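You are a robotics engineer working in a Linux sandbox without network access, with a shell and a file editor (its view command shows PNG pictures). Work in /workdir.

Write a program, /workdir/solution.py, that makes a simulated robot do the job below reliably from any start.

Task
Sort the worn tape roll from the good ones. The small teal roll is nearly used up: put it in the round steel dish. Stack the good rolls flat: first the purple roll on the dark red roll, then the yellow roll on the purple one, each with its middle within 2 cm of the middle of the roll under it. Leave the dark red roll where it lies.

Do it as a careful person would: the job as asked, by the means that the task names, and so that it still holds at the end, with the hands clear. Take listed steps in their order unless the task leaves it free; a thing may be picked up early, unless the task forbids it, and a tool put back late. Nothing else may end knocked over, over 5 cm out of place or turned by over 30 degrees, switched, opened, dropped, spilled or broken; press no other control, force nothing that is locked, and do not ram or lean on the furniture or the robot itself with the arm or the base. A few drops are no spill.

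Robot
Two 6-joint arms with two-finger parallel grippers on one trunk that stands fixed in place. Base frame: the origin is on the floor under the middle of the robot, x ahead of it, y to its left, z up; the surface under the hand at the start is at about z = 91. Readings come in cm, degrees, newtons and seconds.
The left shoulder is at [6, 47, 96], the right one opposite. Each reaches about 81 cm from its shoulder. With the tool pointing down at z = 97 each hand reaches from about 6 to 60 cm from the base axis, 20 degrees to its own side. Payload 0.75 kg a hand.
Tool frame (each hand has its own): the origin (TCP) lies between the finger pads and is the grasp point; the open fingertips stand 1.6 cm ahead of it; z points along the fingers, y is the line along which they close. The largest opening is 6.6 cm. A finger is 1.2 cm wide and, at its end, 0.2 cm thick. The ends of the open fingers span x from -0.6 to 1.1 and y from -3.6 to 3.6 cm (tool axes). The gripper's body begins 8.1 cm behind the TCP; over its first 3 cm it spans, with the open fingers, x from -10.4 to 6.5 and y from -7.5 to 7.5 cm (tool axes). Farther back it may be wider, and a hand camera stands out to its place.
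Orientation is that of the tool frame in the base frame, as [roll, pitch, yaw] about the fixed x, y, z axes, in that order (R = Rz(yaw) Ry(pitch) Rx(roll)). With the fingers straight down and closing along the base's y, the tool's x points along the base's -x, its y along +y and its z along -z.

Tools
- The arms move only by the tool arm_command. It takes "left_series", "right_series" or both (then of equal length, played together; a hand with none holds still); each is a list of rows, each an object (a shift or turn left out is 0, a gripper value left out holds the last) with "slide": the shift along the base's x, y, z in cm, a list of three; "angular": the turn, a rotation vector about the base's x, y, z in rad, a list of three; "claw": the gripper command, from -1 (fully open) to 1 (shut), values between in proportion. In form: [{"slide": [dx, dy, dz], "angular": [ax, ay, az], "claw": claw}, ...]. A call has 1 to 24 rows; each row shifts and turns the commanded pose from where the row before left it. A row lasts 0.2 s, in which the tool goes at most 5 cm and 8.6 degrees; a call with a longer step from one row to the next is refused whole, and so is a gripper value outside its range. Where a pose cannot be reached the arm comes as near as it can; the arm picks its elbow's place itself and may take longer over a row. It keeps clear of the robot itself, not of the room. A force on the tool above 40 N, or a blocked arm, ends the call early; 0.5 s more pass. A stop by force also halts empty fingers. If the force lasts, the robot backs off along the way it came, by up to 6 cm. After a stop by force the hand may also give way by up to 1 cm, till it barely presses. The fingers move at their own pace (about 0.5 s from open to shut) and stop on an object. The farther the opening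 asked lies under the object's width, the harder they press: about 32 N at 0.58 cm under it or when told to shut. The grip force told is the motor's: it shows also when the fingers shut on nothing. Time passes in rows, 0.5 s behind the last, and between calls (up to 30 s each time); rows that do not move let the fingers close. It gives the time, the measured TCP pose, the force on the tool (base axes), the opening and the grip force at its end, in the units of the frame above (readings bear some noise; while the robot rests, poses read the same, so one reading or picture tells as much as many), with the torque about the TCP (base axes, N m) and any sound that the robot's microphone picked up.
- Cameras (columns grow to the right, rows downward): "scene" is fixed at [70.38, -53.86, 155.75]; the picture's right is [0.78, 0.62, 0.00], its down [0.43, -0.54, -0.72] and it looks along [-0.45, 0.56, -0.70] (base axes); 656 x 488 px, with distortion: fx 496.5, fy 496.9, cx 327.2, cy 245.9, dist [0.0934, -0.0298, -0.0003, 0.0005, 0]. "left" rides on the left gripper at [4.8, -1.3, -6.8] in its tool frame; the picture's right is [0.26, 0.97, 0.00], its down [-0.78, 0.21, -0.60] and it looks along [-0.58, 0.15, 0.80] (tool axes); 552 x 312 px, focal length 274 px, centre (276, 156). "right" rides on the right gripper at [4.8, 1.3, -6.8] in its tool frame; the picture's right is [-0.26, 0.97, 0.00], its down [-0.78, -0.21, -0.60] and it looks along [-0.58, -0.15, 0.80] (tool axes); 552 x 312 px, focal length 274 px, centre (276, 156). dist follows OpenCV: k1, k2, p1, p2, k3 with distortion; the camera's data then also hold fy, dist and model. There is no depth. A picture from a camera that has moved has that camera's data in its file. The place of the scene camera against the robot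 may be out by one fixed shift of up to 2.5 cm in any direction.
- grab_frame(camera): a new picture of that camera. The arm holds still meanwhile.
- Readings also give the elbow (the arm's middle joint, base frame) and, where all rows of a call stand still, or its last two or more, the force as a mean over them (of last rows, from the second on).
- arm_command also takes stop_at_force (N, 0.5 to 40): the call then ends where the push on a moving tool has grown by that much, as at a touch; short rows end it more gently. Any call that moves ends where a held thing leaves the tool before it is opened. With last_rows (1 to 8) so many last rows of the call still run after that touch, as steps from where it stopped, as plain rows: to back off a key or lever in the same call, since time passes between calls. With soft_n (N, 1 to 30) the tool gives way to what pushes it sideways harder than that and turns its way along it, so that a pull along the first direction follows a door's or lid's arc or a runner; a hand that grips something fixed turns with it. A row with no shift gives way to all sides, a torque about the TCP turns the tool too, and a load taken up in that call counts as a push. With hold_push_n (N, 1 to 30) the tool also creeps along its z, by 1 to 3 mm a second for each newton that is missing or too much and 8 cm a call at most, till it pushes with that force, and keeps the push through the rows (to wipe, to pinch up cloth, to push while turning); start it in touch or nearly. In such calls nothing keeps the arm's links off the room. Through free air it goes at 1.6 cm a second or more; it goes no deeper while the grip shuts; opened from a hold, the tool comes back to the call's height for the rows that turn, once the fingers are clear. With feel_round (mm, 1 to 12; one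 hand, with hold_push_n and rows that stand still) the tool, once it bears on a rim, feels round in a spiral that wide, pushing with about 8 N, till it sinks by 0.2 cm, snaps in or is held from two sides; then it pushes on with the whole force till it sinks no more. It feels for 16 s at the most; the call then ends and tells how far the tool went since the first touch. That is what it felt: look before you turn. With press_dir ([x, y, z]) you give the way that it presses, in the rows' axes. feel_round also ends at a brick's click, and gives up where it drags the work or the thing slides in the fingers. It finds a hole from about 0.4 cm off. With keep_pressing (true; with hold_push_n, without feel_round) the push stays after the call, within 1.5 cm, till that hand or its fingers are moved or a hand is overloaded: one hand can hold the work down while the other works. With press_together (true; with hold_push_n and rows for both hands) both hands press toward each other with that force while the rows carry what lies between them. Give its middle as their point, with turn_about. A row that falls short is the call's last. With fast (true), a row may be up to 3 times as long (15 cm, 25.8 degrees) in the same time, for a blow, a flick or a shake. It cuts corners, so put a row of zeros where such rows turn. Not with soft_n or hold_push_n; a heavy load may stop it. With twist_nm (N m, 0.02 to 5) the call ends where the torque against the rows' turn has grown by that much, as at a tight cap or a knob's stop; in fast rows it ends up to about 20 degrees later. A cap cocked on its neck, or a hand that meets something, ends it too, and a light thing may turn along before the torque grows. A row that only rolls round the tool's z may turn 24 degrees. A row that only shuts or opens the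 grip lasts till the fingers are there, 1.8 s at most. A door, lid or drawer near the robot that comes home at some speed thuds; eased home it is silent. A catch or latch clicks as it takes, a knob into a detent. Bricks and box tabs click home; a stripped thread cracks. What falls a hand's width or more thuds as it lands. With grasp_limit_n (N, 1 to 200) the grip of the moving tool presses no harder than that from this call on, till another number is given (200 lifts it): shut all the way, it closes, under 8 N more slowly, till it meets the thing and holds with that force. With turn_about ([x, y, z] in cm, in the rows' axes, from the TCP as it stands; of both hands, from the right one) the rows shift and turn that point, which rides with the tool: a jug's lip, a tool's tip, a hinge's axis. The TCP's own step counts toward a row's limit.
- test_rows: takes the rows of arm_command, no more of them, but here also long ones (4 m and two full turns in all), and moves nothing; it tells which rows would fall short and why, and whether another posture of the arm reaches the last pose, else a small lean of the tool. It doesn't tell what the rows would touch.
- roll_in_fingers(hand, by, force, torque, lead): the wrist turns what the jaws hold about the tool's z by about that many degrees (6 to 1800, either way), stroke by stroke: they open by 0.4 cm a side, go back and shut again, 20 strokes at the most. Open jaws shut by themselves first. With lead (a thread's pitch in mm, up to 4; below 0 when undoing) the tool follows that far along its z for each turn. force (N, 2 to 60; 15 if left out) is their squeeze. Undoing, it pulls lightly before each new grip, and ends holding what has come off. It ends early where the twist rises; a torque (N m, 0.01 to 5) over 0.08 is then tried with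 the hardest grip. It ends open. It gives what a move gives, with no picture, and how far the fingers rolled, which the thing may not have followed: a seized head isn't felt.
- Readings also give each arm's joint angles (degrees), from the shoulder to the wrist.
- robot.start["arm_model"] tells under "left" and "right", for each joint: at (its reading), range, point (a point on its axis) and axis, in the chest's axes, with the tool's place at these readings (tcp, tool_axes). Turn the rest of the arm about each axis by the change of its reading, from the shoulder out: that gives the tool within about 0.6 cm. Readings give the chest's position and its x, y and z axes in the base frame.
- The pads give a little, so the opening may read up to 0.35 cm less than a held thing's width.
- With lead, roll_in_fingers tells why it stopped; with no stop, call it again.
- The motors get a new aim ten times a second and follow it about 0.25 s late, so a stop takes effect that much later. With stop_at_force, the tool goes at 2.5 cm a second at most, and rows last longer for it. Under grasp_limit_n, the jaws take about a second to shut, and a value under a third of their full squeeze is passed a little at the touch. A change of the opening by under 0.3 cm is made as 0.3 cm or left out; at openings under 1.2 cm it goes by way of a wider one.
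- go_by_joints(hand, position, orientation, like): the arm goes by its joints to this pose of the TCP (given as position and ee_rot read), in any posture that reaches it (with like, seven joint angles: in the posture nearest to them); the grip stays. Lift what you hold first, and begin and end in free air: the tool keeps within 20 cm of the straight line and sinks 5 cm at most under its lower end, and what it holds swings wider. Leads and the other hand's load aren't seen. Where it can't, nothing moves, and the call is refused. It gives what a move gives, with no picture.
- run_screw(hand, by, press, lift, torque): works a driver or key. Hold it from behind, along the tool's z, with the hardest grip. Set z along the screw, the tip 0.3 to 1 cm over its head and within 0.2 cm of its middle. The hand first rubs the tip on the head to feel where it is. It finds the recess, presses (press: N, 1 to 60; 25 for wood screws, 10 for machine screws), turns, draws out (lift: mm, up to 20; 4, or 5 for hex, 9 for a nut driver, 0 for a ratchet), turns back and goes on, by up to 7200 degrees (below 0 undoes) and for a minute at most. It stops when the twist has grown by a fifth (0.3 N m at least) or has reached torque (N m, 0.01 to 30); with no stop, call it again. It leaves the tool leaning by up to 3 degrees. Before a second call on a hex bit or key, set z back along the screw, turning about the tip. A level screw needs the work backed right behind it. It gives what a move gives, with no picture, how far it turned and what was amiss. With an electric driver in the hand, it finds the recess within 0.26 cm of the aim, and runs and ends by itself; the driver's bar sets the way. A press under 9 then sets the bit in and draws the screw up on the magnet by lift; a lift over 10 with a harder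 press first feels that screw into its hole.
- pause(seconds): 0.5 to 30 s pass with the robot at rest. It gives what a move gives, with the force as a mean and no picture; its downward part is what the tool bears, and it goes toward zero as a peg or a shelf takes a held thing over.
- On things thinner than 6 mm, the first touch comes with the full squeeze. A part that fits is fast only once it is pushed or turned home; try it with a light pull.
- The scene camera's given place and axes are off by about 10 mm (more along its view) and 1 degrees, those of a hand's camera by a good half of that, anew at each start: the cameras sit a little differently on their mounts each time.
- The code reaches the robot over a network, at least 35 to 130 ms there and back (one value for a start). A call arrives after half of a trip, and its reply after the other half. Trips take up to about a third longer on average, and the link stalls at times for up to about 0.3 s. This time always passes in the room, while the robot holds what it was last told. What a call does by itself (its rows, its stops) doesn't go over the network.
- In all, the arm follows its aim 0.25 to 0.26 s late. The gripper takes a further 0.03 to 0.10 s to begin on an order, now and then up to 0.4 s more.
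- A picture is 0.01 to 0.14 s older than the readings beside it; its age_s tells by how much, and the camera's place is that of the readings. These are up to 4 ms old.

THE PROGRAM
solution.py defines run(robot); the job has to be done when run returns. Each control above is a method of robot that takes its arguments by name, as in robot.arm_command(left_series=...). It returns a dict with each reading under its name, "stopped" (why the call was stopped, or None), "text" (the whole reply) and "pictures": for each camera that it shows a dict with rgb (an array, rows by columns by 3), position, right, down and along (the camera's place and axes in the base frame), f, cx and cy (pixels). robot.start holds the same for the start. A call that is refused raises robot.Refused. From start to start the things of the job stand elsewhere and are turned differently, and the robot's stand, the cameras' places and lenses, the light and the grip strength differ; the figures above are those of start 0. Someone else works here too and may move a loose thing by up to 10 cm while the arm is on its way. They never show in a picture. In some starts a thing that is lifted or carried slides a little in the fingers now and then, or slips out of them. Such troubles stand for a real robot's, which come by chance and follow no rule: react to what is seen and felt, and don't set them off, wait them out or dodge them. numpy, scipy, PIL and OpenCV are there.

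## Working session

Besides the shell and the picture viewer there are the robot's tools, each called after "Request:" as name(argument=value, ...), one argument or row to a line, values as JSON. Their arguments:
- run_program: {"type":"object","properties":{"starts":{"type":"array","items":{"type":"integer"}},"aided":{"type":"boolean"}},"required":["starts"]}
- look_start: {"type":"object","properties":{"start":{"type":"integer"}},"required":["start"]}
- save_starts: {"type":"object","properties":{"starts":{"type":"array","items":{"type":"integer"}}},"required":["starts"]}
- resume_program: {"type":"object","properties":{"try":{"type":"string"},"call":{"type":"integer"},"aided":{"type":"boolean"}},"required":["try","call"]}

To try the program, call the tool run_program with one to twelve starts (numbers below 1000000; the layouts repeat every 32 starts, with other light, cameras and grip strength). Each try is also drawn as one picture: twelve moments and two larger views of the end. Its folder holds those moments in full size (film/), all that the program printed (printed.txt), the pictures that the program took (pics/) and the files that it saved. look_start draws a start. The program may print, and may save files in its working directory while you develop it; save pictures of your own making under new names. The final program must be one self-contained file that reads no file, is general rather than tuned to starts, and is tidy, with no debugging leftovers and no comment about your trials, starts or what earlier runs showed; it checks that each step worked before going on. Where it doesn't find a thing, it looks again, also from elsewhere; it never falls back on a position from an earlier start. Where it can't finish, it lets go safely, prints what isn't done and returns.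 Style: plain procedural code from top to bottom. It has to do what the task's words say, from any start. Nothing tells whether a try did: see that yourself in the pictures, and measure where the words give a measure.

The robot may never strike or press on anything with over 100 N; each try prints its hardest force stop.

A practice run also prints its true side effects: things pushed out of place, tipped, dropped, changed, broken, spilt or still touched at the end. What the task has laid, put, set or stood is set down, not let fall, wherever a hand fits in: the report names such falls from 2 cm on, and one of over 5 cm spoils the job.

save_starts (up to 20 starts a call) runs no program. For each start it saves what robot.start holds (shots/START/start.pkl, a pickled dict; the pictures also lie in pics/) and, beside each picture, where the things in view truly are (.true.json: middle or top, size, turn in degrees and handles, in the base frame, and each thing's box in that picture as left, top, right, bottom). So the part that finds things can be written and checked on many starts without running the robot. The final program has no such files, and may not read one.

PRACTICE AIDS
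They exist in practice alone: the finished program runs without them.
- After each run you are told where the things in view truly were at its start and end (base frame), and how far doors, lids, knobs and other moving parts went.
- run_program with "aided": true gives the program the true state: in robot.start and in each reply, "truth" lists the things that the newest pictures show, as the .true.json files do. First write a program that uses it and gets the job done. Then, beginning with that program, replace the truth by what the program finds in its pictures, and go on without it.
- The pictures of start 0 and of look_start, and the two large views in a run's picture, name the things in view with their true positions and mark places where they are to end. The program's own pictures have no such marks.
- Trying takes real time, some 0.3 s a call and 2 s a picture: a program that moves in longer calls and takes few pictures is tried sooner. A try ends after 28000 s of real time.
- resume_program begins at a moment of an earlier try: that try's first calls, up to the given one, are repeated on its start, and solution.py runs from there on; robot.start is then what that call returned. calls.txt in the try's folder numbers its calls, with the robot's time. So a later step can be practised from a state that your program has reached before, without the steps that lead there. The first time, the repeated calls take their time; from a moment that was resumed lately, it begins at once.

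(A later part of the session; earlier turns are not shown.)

```bash
cd /workdir && cat > solution.py <<'E'
def run(robot):
    s = robot.start
    print("stopped:", s.get("stopped"))
    for h in ("left", "right"):
        print(h, s[h + "_position"], s[h + "_wrist_force"], s[h + "_opening"], s[h + "_joint angles"])
E
```

```text
(no output)
```

Request:
resume_program(
  try="021_start229",
  call=156,
)

```text
start 229: the program ran to its end; ended at 180 s after 0 calls; force stops 1, the hardest at 40 N; side effects: tape amber is still touched; picture: runs/023_start229/film.png
truly, at the start (base frame, cm): tape roll middle [35.7, 12.2, 92.2], turned -111.0 degrees; steel parts dish middle [45.9, 27.8, 93.1], turned 169.0 degrees; tape roll middle [38.9, -13.6, 92.2], turned -5.0 degrees; tape roll middle [46.6, 9.6, 92.2], turned 6.0 degrees; tape roll middle [51.0, -17.0, 92.2], turned -90.0 degrees; 19 mm wrench middle [41.7, -29.6, 91.4], turned -46.0 degrees; 13 mm wrench middle [37.7, -33.9, 91.4], turned -68.0 degrees; second drawer middle [51.1, 1.1, 75.7], slid to 0.0 (shut 0.0, open 42.0); drill bit case lid middle [69.5, 1.5, 103.2], turned to -0.0 degrees (shut 0.0, open 105.0); drill bit case middle [69.5, 1.5, 96.9], turned -88.0 degrees; basket middle [69.5, 1.5, 96.2], turned -88.0 degrees
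truly, at the end (base frame, cm): tape roll middle [46.0, 28.7, 93.6], turned -84.0 degrees; steel parts dish middle [45.9, 27.8, 93.1], turned 169.0 degrees; tape roll middle [46.5, 9.8, 94.6], turned 11.0 degrees; tape roll middle [46.6, 9.6, 92.2], turned 6.0 degrees; tape roll middle [42.0, -1.8, 98.3], turned -61.0 degrees; 13 mm wrench middle [37.7, -33.9, 91.4], turned -68.0 degrees; 19 mm wrench middle [41.7, -29.6, 91.4], turned -46.0 degrees; second drawer middle [51.1, 1.1, 75.7], slid to 0.0 (shut 0.0, open 42.0); lamp button middle [45.3, -58.5, 99.9], slid to -0.0 (shut 0.0, open 0.2); work lamp middle [44.3, -55.8, 96.4], turned -66.0 degrees; drill bit case middle [69.5, 1.5, 96.9], turned -88.0 degrees; basket middle [69.5, 1.5, 96.2], turned -88.0 degrees; drill bit case lid middle [69.5, 1.5, 103.2], turned to -0.0 degrees (shut 0.0, open 105.0); tool box lid middle [67.7, -33.6, 101.1], turned to -0.0 degrees (shut 0.0, open 105.0); sanding block middle [70.5, -32.0, 103.5], turned -66.0 degrees; tool box middle [67.8, -33.5, 95.6], turned -68.0 degrees
truly, parts that move: second drawer slides from 0 (shut) to 420 (open) mm: 0 at the start, 0 to 0 on the way, 0 at the end; drill bit case lid turns from 0 (shut) to 105 (open) degrees: -0 at the start, -0 to -0 on the way, -0 at the end; lamp button slides from 0 (shut) to 2 (open) mm: -0 at the start, -0 to -0 on the way, -0 at the end; tool box lid turns from 0 (shut) to 105 (open) degrees: -0 at the start, -0 to -0 on the way, -0 at the end; first drawer slides from 0 (shut) to 420 (open) mm: 0 at the start, 0 to 0 on the way, 0 at the end
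stopped: stopped in row 4 (left hand): the force on the tool passed its limit at 40 N (the readings are from after the stop); the commanded pose is now the measured one
left [38.79, -2.57, 99.02] [-9.2, 13.1, -6.6] 1.51 [54.1, 46.6, 0.0, 31.6, 7.3, 89.8, 165.7]
right [33.19, -36.89, 112.76] [-0.1, 0.6, -0.3] 4.31 [12.2, -27.0, 0.0, 106.7, 12.3, 78.0, 154.7]
```

View /workdir/runs/023_start229/film.png

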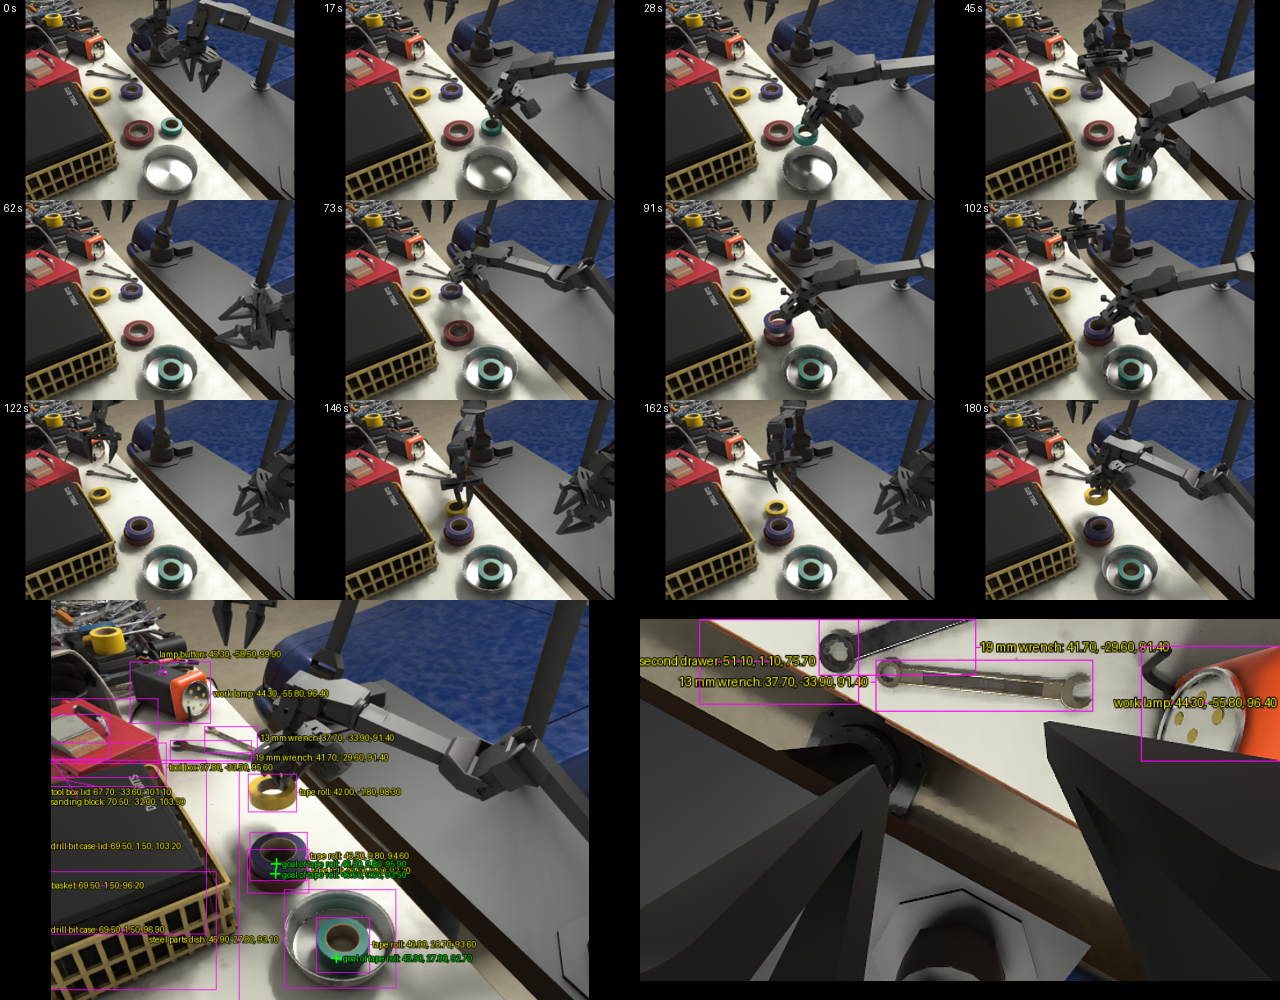

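```bash
cd /workdir && cp dev/solution_final_backup.py solution.py && md5sum solution.py runs/021_start231/solution.py runs/019_start200/solution.py
```

```text
e19eb95033cc195dd24394f6d3839e71  solution.py
e19eb95033cc195dd24394f6d3839e71  runs/021_start231/solution.py
e19eb95033cc195dd24394f6d3839e71  runs/019_start200/solution.py
```

Request:
run_program(
  starts=[4101,17764,30313,58007,91228,123457,250018,407311,666666,987654],
)

```text
start 4101: the program ran to its end; ended at 224 s after 182 calls; force stops 0; side effects: none; picture: runs/024_start4101/film.png
truly, at the start (base frame, cm): tape roll middle [35.7, 12.2, 92.2], turned -111.0 degrees; steel parts dish middle [45.9, 27.8, 93.1], turned 169.0 degrees; tape roll middle [38.9, -13.6, 92.2], turned -5.0 degrees; tape roll middle [46.6, 9.6, 92.2], turned 6.0 degrees; tape roll middle [51.0, -17.0, 92.2], turned -90.0 degrees; 19 mm wrench middle [41.7, -29.5, 91.4], turned -46.0 degrees; 13 mm wrench middle [37.7, -33.9, 91.4], turned -68.0 degrees; second drawer middle [51.1, 1.1, 75.7], slid to 0.0 (shut 0.0, open 42.0); drill bit case lid middle [69.5, 1.5, 103.2], turned to -0.0 degrees (shut 0.0, open 105.0); drill bit case middle [69.5, 1.5, 96.9], turned -88.0 degrees; basket middle [69.5, 1.5, 96.2], turned -88.0 degrees
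truly, at the end (base frame, cm): tape roll middle [46.3, 28.6, 93.6], turned -91.0 degrees; steel parts dish middle [45.9, 27.8, 93.1], turned 169.0 degrees; tape roll middle [46.5, 9.9, 94.6], turned 9.0 degrees; tape roll middle [46.6, 9.6, 92.2], turned 6.0 degrees; tape roll middle [46.6, 10.1, 97.0], turned -57.0 degrees; 13 mm wrench middle [37.7, -33.9, 91.4], turned -68.0 degrees; 19 mm wrench middle [41.7, -29.5, 91.4], turned -46.0 degrees; lamp button middle [45.3, -58.5, 99.9], slid to -0.0 (shut 0.0, open 0.2); work lamp middle [44.3, -55.8, 96.4], turned -66.0 degrees; tool box lid middle [67.7, -33.5, 101.1], turned to -0.0 degrees (shut 0.0, open 105.0); sanding block middle [70.5, -32.0, 103.5], turned -66.0 degrees; tool box middle [67.8, -33.5, 95.6], turned -68.0 degrees; 22 mm wrench middle [48.6, -70.2, 92.9], turned -16.0 degrees; 19 mm wrench middle [47.5, -70.8, 92.4], turned 10.0 degrees; circuit tester middle [36.9, -76.4, 92.0], turned -57.0 degrees; 19 mm wrench middle [46.9, -75.4, 94.9], turned 4.0 degrees
truly, parts that move: second drawer slides from 0 (shut) to 420 (open) mm: 0 at the start, 0 to 0 on the way, 0 at the end; drill bit case lid turns from 0 (shut) to 105 (open) degrees: -0 at the start, -0 to -0 on the way, -0 at the end; lamp button slides from 0 (shut) to 2 (open) mm: -0 at the start, -0 to -0 on the way, -0 at the end; tool box lid turns from 0 (shut) to 105 (open) degrees: -0 at the start, -0 to -0 on the way, -0 at the end; first drawer slides from 0 (shut) to 420 (open) mm: 0 at the start, 0 to 0 on the way, 0 at the end

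start 17764: the program ran to its end; ended at 177 s after 139 calls; force stops 0; side effects: none; picture: runs/024_start17764/film.png
truly, at the start (base frame, cm): tape roll middle [52.7, 6.4, 92.2], turned -133.0 degrees; steel parts dish middle [50.0, 22.9, 93.1], turned -81.0 degrees; tape roll middle [42.5, -11.6, 92.2], turned 58.0 degrees; tape roll middle [55.0, -8.0, 92.2], turned -90.0 degrees; tape roll middle [54.3, -23.0, 92.2], turned -89.0 degrees; 19 mm wrench middle [46.7, -34.6, 91.4], turned -46.0 degrees; 13 mm wrench middle [42.7, -38.9, 91.4], turned -68.0 degrees
truly, at the end (base frame, cm): tape roll middle [50.2, 23.3, 93.6], turned -120.0 degrees; steel parts dish middle [50.0, 22.9, 93.1], turned -81.0 degrees; tape roll middle [55.3, -8.1, 94.6], turned 51.0 degrees; tape roll middle [55.0, -8.0, 92.2], turned -90.0 degrees; tape roll middle [55.4, -7.9, 97.0], turned -73.0 degrees; 13 mm wrench middle [42.7, -38.9, 91.4], turned -68.0 degrees; 19 mm wrench middle [46.7, -34.6, 91.4], turned -46.0 degrees; work lamp middle [49.3, -60.8, 96.4], turned -66.0 degrees; tool box lid middle [72.7, -38.6, 101.1], turned to -0.0 degrees (shut 0.0, open 105.0); tool box middle [72.8, -38.5, 95.6], turned -68.0 degrees
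truly, parts that move: tool box lid turns from 0 (shut) to 105 (open) degrees: -0 at the start, -0 to -0 on the way, -0 at the end; first drawer slides from 0 (shut) to 420 (open) mm: 0 at the start, 0 to 0 on the way, 0 at the end; drill bit case lid turns from 0 (shut) to 105 (open) degrees: -0 at the start, -0 to -0 on the way, -0 at the end; second drawer slides from 0 (shut) to 420 (open) mm: 0 at the start, 0 to 0 on the way, 0 at the end

start 30313: the program ran to its end; ended at 166 s after 146 calls; force stops 0; side effects: none; picture: runs/024_start30313/film.png
truly, at the start (base frame, cm): tape roll middle [29.6, 3.6, 92.2], turned -18.0 degrees; steel parts dish middle [35.9, 27.7, 93.1], turned 71.0 degrees; tape roll middle [31.2, -11.7, 92.2], turned -43.0 degrees; tape roll middle [44.4, -2.2, 92.2], turned 98.0 degrees; tape roll middle [46.0, -17.0, 92.2], turned -90.0 degrees; 19 mm wrench middle [36.7, -29.6, 91.4], turned -46.0 degrees; 13 mm wrench middle [32.7, -33.9, 91.4], turned -68.0 degrees; drill bit case lid middle [64.5, 1.5, 103.2], turned to -0.0 degrees (shut 0.0, open 105.0); second drawer middle [46.1, 1.1, 75.7], slid to 0.0 (shut 0.0, open 42.0); drill bit case middle [64.5, 1.5, 96.9], turned -88.0 degrees; basket middle [64.5, 1.5, 96.2], turned -88.0 degrees; tool box lid middle [62.7, -33.6, 101.1], turned to -0.0 degrees (shut 0.0, open 105.0)
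truly, at the end (base frame, cm): tape roll middle [36.4, 28.8, 93.6], turned 9.0 degrees; steel parts dish middle [35.9, 27.7, 93.1], turned 71.0 degrees; tape roll middle [44.4, -2.3, 94.6], turned -43.0 degrees; tape roll middle [44.4, -2.2, 92.2], turned 98.0 degrees; tape roll middle [44.4, -2.3, 97.0], turned -72.0 degrees; 13 mm wrench middle [32.7, -33.9, 91.4], turned -68.0 degrees; 19 mm wrench middle [36.7, -29.6, 91.4], turned -46.0 degrees; work lamp middle [39.3, -55.8, 96.4], turned -66.0 degrees
truly, parts that move: drill bit case lid turns from 0 (shut) to 105 (open) degrees: -0 at the start, -0 to -0 on the way, -0 at the end; second drawer slides from 0 (shut) to 420 (open) mm: 0 at the start, 0 to 0 on the way, 0 at the end; tool box lid turns from 0 (shut) to 105 (open) degrees: -0 at the start, -0 to -0 on the way, -0 at the end; first drawer slides from 0 (shut) to 420 (open) mm: 0 at the start, 0 to 0 on the way, 0 at the end

start 58007: the program ran to its end; ended at 181 s after 140 calls; force stops 0; side effects: none; picture: runs/024_start58007/film.png
truly, at the start (base frame, cm): tape roll middle [35.0, 8.7, 92.2], turned -27.0 degrees; steel parts dish middle [49.0, 17.0, 93.1], turned -90.0 degrees; tape roll middle [41.5, -11.9, 92.2], turned -177.0 degrees; tape roll middle [48.1, 1.4, 92.2], turned -144.0 degrees; tape roll middle [48.6, -26.3, 92.2], turned -167.0 degrees; 19 mm wrench middle [41.7, -29.6, 91.4], turned -46.0 degrees; 13 mm wrench middle [37.7, -33.9, 91.4], turned -68.0 degrees; second drawer middle [51.1, 1.1, 75.7], slid to 0.0 (shut 0.0, open 42.0); tool box lid middle [67.7, -33.6, 101.1], turned to -0.0 degrees (shut 0.0, open 105.0); sanding block middle [70.5, -32.0, 103.5], turned -66.0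 degrees; drill bit case lid middle [69.5, 1.5, 103.2], turned to -0.0 degrees (shut 0.0, open 105.0); tool box middle [67.8, -33.5, 95.6], turned -68.0 degrees
truly, at the end (base frame, cm): tape roll middle [49.5, 17.7, 93.6], turned -10.0 degrees; steel parts dish middle [49.0, 17.0, 93.1], turned -90.0 degrees; tape roll middle [48.0, 1.3, 94.6], turned -171.0 degrees; tape roll middle [48.1, 1.4, 92.2], turned -144.0 degrees; tape roll middle [48.1, 1.3, 97.0], turned -140.0 degrees; 13 mm wrench middle [37.7, -33.9, 91.4], turned -68.0 degrees; 19 mm wrench middle [41.7, -29.6, 91.4], turned -46.0 degrees; work lamp middle [44.3, -55.8, 96.4], turned -66.0 degrees; tool box lid middle [67.7, -33.6, 101.1], turned to -0.0 degrees (shut 0.0, open 105.0); sanding block middle [70.5, -32.0, 103.5], turned -66.0 degrees; tool box middle [67.8, -33.5, 95.6], turned -68.0 degrees
truly, parts that move: second drawer slides from 0 (shut) to 420 (open) mm: 0 at the start, 0 to 0 on the way, 0 at the end; tool box lid turns from 0 (shut) to 105 (open) degrees: -0 at the start, -0 to -0 on the way, -0 at the end; drill bit case lid turns from 0 (shut) to 105 (open) degrees: -0 at the start, -0 to -0 on the way, -0 at the end; first drawer slides from 0 (shut) to 420 (open) mm: 0 at the start, 0 to 0 on the way, 0 at the end

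start 91228: the program ran to its end; ended at 174 s after 137 calls; force stops 0; side effects: none; picture: runs/024_start91228/film.png
truly, at the start (base frame, cm): tape roll middle [41.2, 4.8, 92.2], turned 73.0 degrees; steel parts dish middle [54.0, 12.0, 93.1], turned -90.0 degrees; tape roll middle [42.0, -13.3, 92.2], turned -84.0 degrees; tape roll middle [55.0, -8.0, 92.2], turned -90.0 degrees; tape roll middle [54.5, -20.9, 92.2], turned 8.0 degrees; 19 mm wrench middle [46.7, -34.6, 91.4], turned -46.0 degrees; 13 mm wrench middle [42.7, -38.9, 91.4], turned -68.0 degrees; second drawer middle [56.1, -3.9, 75.7], slid to 0.0 (shut 0.0, open 42.0)
truly, at the end (base frame, cm): tape roll middle [54.3, 12.9, 93.6], turned 83.0 degrees; steel parts dish middle [54.0, 12.0, 93.1], turned -90.0 degrees; tape roll middle [55.0, -8.1, 94.6], turned -87.0 degrees; tape roll middle [55.0, -8.0, 92.2], turned -90.0 degrees; tape roll middle [55.1, -7.6, 97.0], turned 26.0 degrees; 13 mm wrench middle [42.7, -38.9, 91.4], turned -68.0 degrees; 19 mm wrench middle [46.7, -34.6, 91.4], turned -46.0 degrees; work lamp middle [49.3, -60.8, 96.4], turned -66.0 degrees; tool box lid middle [72.7, -38.6, 101.1], turned to -0.0 degrees (shut 0.0, open 105.0); tool box middle [72.8, -38.5, 95.6], turned -68.0 degrees
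truly, parts that move: second drawer slides from 0 (shut) to 420 (open) mm: 0 at the start, 0 to 0 on the way, 0 at the end; tool box lid turns from 0 (shut) to 105 (open) degrees: -0 at the start, -0 to -0 on the way, -0 at the end; first drawer slides from 0 (shut) to 420 (open) mm: 0 at the start, 0 to 0 on the way, 0 at the end; drill bit case lid turns from 0 (shut) to 105 (open) degrees: -0 at the start, -0 to -0 on the way, -0 at the end

start 123457: the program ran to its end; ended at 172 s after 138 calls; force stops 0; side effects: none; picture: runs/024_start123457/film.png
truly, at the start (base frame, cm): tape roll middle [30.1, -0.9, 92.2], turned 126.0 degrees; steel parts dish middle [38.8, 15.1, 93.1], turned 8.0 degrees; tape roll middle [30.3, -14.2, 92.2], turned 60.0 degrees; tape roll middle [45.6, -3.5, 92.2], turned 173.0 degrees; tape roll middle [46.0, -22.0, 92.2], turned -90.0 degrees; 19 mm wrench middle [36.7, -34.5, 91.4], turned -46.0 degrees; 13 mm wrench middle [32.7, -38.9, 91.4], turned -68.0 degrees; drill bit case lid middle [64.5, -3.5, 103.2], turned to -0.0 degrees (shut 0.0, open 105.0); second drawer middle [46.1, -3.9, 75.7], slid to 0.0 (shut 0.0, open 42.0); drill bit case middle [64.5, -3.5, 96.9], turned -88.0 degrees; basket middle [64.5, -3.5, 96.2], turned -88.0 degrees; tool box lid middle [62.7, -38.5, 101.1], turned to -0.0 degrees (shut 0.0, open 105.0); tool box middle [62.8, -38.5, 95.6], turned -68.0 degrees
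truly, at the end (base frame, cm): tape roll middle [39.4, 15.6, 93.6], turned 142.0 degrees; steel parts dish middle [38.8, 15.1, 93.1], turned 8.0 degrees; tape roll middle [45.5, -3.8, 94.6], turned 58.0 degrees; tape roll middle [45.6, -3.5, 92.2], turned 173.0 degrees; tape roll middle [45.5, -3.7, 97.0], turned -71.0 degrees; 13 mm wrench middle [32.7, -38.9, 91.4], turned -68.0 degrees; 19 mm wrench middle [36.7, -34.5, 91.4], turned -46.0 degrees; work lamp middle [39.3, -60.8, 96.4], turned -66.0 degrees; tool box lid middle [62.7, -38.5, 101.1], turned to -0.0 degrees (shut 0.0, open 105.0); tool box middle [62.8, -38.5, 95.6], turned -68.0 degrees
truly, parts that move: drill bit case lid turns from 0 (shut) to 105 (open) degrees: -0 at the start, -0 to -0 on the way, -0 at the end; second drawer slides from 0 (shut) to 420 (open) mm: 0 at the start, 0 to 0 on the way, 0 at the end; tool box lid turns from 0 (shut) to 105 (open) degrees: -0 at the start, -0 to -0 on the way, -0 at the end; first drawer slides from 0 (shut) to 420 (open) mm: 0 at the start, 0 to 0 on the way, 0 at the end

start 250018: the program ran to its end; ended at 170 s after 144 calls; force stops 0; side effects: none; picture: runs/024_start250018/film.png
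truly, at the start (base frame, cm): tape roll middle [29.7, 0.7, 92.2], turned 25.0 degrees; steel parts dish middle [43.6, 26.4, 93.1], turned -12.0 degrees; tape roll middle [33.4, -15.3, 92.2], turned -105.0 degrees; tape roll middle [45.0, -8.0, 92.2], turned -90.0 degrees; tape roll middle [45.0, -24.6, 92.2], turned -175.0 degrees; 19 mm wrench middle [36.7, -34.6, 91.4], turned -46.0 degrees; 13 mm wrench middle [32.7, -38.9, 91.4], turned -68.0 degrees; second drawer middle [46.1, -3.9, 75.7], slid to 0.0 (shut 0.0, open 42.0); drill bit case lid middle [64.5, -3.5, 103.2], turned to -0.0 degrees (shut 0.0, open 105.0); drill bit case middle [64.5, -3.5, 96.9], turned -88.0 degrees; basket middle [64.5, -3.5, 96.2], turned -88.0 degrees
truly, at the end (base frame, cm): tape roll middle [44.1, 26.8, 93.6], turned 57.0 degrees; steel parts dish middle [43.6, 26.4, 93.1], turned -12.0 degrees; tape roll middle [45.0, -8.1, 94.6], turned -105.0 degrees; tape roll middle [45.0, -8.0, 92.2], turned -90.0 degrees; tape roll middle [45.0, -8.1, 97.0], turned -157.0 degrees; 13 mm wrench middle [32.7, -38.9, 91.4], turned -68.0 degrees; 19 mm wrench middle [36.7, -34.6, 91.4], turned -46.0 degrees; lamp button middle [40.3, -63.5, 99.9], slid to -0.0 (shut 0.0, open 0.2); work lamp middle [39.3, -60.8, 96.4], turned -66.0 degrees; tool box lid middle [62.7, -38.6, 101.1], turned to -0.0 degrees (shut 0.0, open 105.0); sanding block middle [65.5, -37.0, 103.5], turned -66.0 degrees; tool box middle [62.8, -38.5, 95.6], turned -68.0 degrees; 22 mm wrench middle [43.6, -75.3, 92.9], turned -16.0 degrees; 19 mm wrench middle [42.5, -75.8, 92.4], turned 10.0 degrees
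truly, parts that move: second drawer slides from 0 (shut) to 420 (open) mm: 0 at the start, 0 to 0 on the way, 0 at the end; drill bit case lid turns from 0 (shut) to 105 (open) degrees: -0 at the start, -0 to -0 on the way, -0 at the end; lamp button slides from 0 (shut) to 2 (open) mm: -0 at the start, -0 to -0 on the way, -0 at the end; tool box lid turns from 0 (shut) to 105 (open) degrees: -0 at the start, -0 to -0 on the way, -0 at the end; first drawer slides from 0 (shut) to 420 (open) mm: 0 at the start, 0 to 0 on the way, 0 at the end

start 407311: the program ran to its end; ended at 170 s after 148 calls; force stops 0; side effects: none; picture: runs/024_start407311/film.png
truly, at the start (base frame, cm): tape roll middle [36.4, -0.2, 92.2], turned -83.0 degrees; steel parts dish middle [43.6, 13.4, 93.1], turned -91.0 degrees; tape roll middle [35.0, -18.4, 92.2], turned 166.0 degrees; tape roll middle [47.8, -10.6, 92.2], turned 173.0 degrees; tape roll middle [49.8, -25.3, 92.2], turned -98.0 degrees; 19 mm wrench middle [41.7, -34.6, 91.4], turned -46.0 degrees; 13 mm wrench middle [37.7, -38.9, 91.4], turned -68.0 degrees; second drawer middle [51.1, -3.9, 75.7], slid to 0.0 (shut 0.0, open 42.0); drill bit case lid middle [69.5, -3.5, 103.2], turned to -0.0 degrees (shut 0.0, open 105.0); drill bit case middle [69.5, -3.5, 96.9], turned -88.0 degrees; basket middle [69.5, -3.5, 96.2], turned -88.0 degrees; tool box lid middle [67.7, -38.6, 101.1], turned to -0.0 degrees (shut 0.0, open 105.0); sanding block middle [70.5, -37.0, 103.5], turned -66.0 degrees; tool box middle [67.8, -38.5, 95.6], turned -68.0 degrees
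truly, at the end (base frame, cm): tape roll middle [43.7, 14.3, 93.6], turned -68.0 degrees; steel parts dish middle [43.6, 13.4, 93.1], turned -91.0 degrees; tape roll middle [47.8, -10.6, 94.6], turned 167.0 degrees; tape roll middle [47.8, -10.6, 92.2], turned 173.0 degrees; tape roll middle [48.0, -10.6, 97.0], turned -80.0 degrees; 13 mm wrench middle [37.7, -38.9, 91.4], turned -68.0 degrees; 19 mm wrench middle [41.7, -34.6, 91.4], turned -46.0 degrees; lamp button middle [45.3, -63.5, 99.9], slid to -0.0 (shut 0.0, open 0.2); work lamp middle [44.3, -60.8, 96.4], turned -66.0 degrees; tool box lid middle [67.7, -38.6, 101.1], turned to -0.0 degrees (shut 0.0, open 105.0); sanding block middle [70.5, -37.0, 103.5], turned -66.0 degrees; tool box middle [67.8, -38.5, 95.6], turned -68.0 degrees
truly, parts that move: second drawer slides from 0 (shut) to 420 (open) mm: 0 at the start, 0 to 0 on the way, 0 at the end; drill bit case lid turns from 0 (shut) to 105 (open) degrees: -0 at the start, -0 to -0 on the way, -0 at the end; tool box lid turns from 0 (shut) to 105 (open) degrees: -0 at the start, -0 to -0 on the way, -0 at the end; lamp button slides from 0 (shut) to 2 (open) mm: -0 at the start, -0 to -0 on the way, -0 at the end; first drawer slides from 0 (shut) to 420 (open) mm: 0 at the start, 0 to 0 on the way, 0 at the end

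start 666666: the program ran to its end; ended at 182 s after 158 calls; force stops 0; side effects: none; picture: runs/024_start666666/film.png
truly, at the start (base frame, cm): tape roll middle [33.6, -2.1, 92.2], turned 4.0 degrees; steel parts dish middle [40.8, 15.3, 93.1], turned 158.0 degrees; tape roll middle [32.6, -16.3, 92.2], turned 39.0 degrees; tape roll middle [45.0, -8.0, 92.2], turned -90.0 degrees; tape roll middle [44.9, -25.0, 92.2], turned 176.0 degrees; 19 mm wrench middle [36.7, -34.6, 91.4], turned -46.0 degrees; 13 mm wrench middle [32.7, -38.9, 91.4], turned -68.0 degrees; drill bit case lid middle [64.5, -3.5, 103.2], turned to -0.0 degrees (shut 0.0, open 105.0); tool box lid middle [62.7, -38.6, 101.1], turned to -0.0 degrees (shut 0.0, open 105.0); second drawer middle [46.1, -3.9, 75.7], slid to 0.0 (shut 0.0, open 42.0); drill bit case middle [64.5, -3.5, 96.9], turned -88.0 degrees; basket middle [64.5, -3.5, 96.2], turned -88.0 degrees; sanding block middle [65.5, -37.0, 103.5], turned -66.0 degrees; tool box middle [62.8, -38.5, 95.6], turned -68.0 degrees
truly, at the end (base frame, cm): tape roll middle [41.1, 16.2, 93.6], turned 24.0 degrees; steel parts dish middle [40.8, 15.3, 93.1], turned 158.0 degrees; tape roll middle [44.9, -8.1, 94.6], turned 42.0 degrees; tape roll middle [45.0, -8.0, 92.2], turned -90.0 degrees; tape roll middle [45.1, -8.1, 97.0], turned -161.0 degrees; 13 mm wrench middle [32.7, -38.9, 91.4], turned -68.0 degrees; 19 mm wrench middle [36.7, -34.6, 91.4], turned -46.0 degrees; work lamp middle [39.3, -60.8, 96.4], turned -66.0 degrees; tool box lid middle [62.7, -38.6, 101.1], turned to -0.0 degrees (shut 0.0, open 105.0); sanding block middle [65.5, -37.0, 103.5], turned -66.0 degrees; tool box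 middle [62.8, -38.5, 95.6], turned -68.0 degrees
truly, parts that move: drill bit case lid turns from 0 (shut) to 105 (open) degrees: -0 at the start, -0 to -0 on the way, -0 at the end; tool box lid turns from 0 (shut) to 105 (open) degrees: -0 at the start, -0 to -0 on the way, -0 at the end; second drawer slides from 0 (shut) to 420 (open) mm: 0 at the start, 0 to 0 on the way, 0 at the end; first drawer slides from 0 (shut) to 420 (open) mm: 0 at the start, 0 to 0 on the way, 0 at the end

start 987654: the program ran to its end; ended at 170 s after 150 calls; force stops 0; side effects: none; picture: runs/024_start987654/film.png
truly, at the start (base frame, cm): tape roll middle [31.5, -0.8, 92.2], turned -91.0 degrees; steel parts dish middle [36.7, 15.6, 93.1], turned -152.0 degrees; tape roll middle [32.2, -12.6, 92.2], turned 159.0 degrees; tape roll middle [45.0, -8.0, 92.2], turned -90.0 degrees; tape roll middle [43.7, -29.0, 92.2], turned 7.0 degrees; 19 mm wrench middle [36.7, -34.6, 91.4], turned -46.0 degrees; 13 mm wrench middle [32.7, -38.9, 91.4], turned -68.0 degrees; tool box lid middle [62.7, -38.6, 101.1], turned to -0.0 degrees (shut 0.0, open 105.0); sanding block middle [65.5, -37.0, 103.5], turned -66.0 degrees; tool box middle [62.8, -38.5, 95.6], turned -68.0 degrees; drill bit case lid middle [64.5, -3.5, 103.2], turned to -0.0 degrees (shut 0.0, open 105.0); second drawer middle [46.1, -3.9, 75.7], slid to 0.0 (shut 0.0, open 42.0); drill bit case middle [64.5, -3.5, 96.9], turned -88.0 degrees; basket middle [64.5, -3.5, 96.2], turned -88.0 degrees; work lamp middle [39.3, -60.8, 96.4], turned -66.0 degrees
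truly, at the end (base frame, cm): tape roll middle [37.2, 16.4, 93.6], turned -77.0 degrees; steel parts dish middle [36.7, 15.6, 93.1], turned -152.0 degrees; tape roll middle [44.9, -8.2, 94.6], turned 153.0 degrees; tape roll middle [45.0, -8.0, 92.2], turned -90.0 degrees; tape roll middle [44.9, -8.3, 97.0], turned 29.0 degrees; 13 mm wrench middle [32.7, -38.9, 91.4], turned -68.0 degrees; 19 mm wrench middle [36.7, -34.6, 91.4], turned -46.0 degrees; work lamp middle [39.3, -60.8, 96.4], turned -66.0 degrees; tool box lid middle [62.7, -38.6, 101.1], turned to -0.0 degrees (shut 0.0, open 105.0); sanding block middle [65.5, -37.0, 103.5], turned -66.0 degrees; tool box middle [62.8, -38.5, 95.6], turned -68.0 degrees
truly, parts that move: tool box lid turns from 0 (shut) to 105 (open) degrees: -0 at the start, -0 to -0 on the way, -0 at the end; drill bit case lid turns from 0 (shut) to 105 (open) degrees: -0 at the start, -0 to -0 on the way, -0 at the end; second drawer slides from 0 (shut) to 420 (open) mm: 0 at the start, 0 to 0 on the way, 0 at the end; first drawer slides from 0 (shut) to 420 (open) mm: 0 at the start, 0 to 0 on the way, 0 at the end
```

```bash
cd /workdir && md5sum solution.py runs/024_start987654/solution.py && cat runs/024_*/printed.txt | wc -c
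```

```text
e19eb95033cc195dd24394f6d3839e71  solution.py
e19eb95033cc195dd24394f6d3839e71  runs/024_start987654/solution.py
0
```

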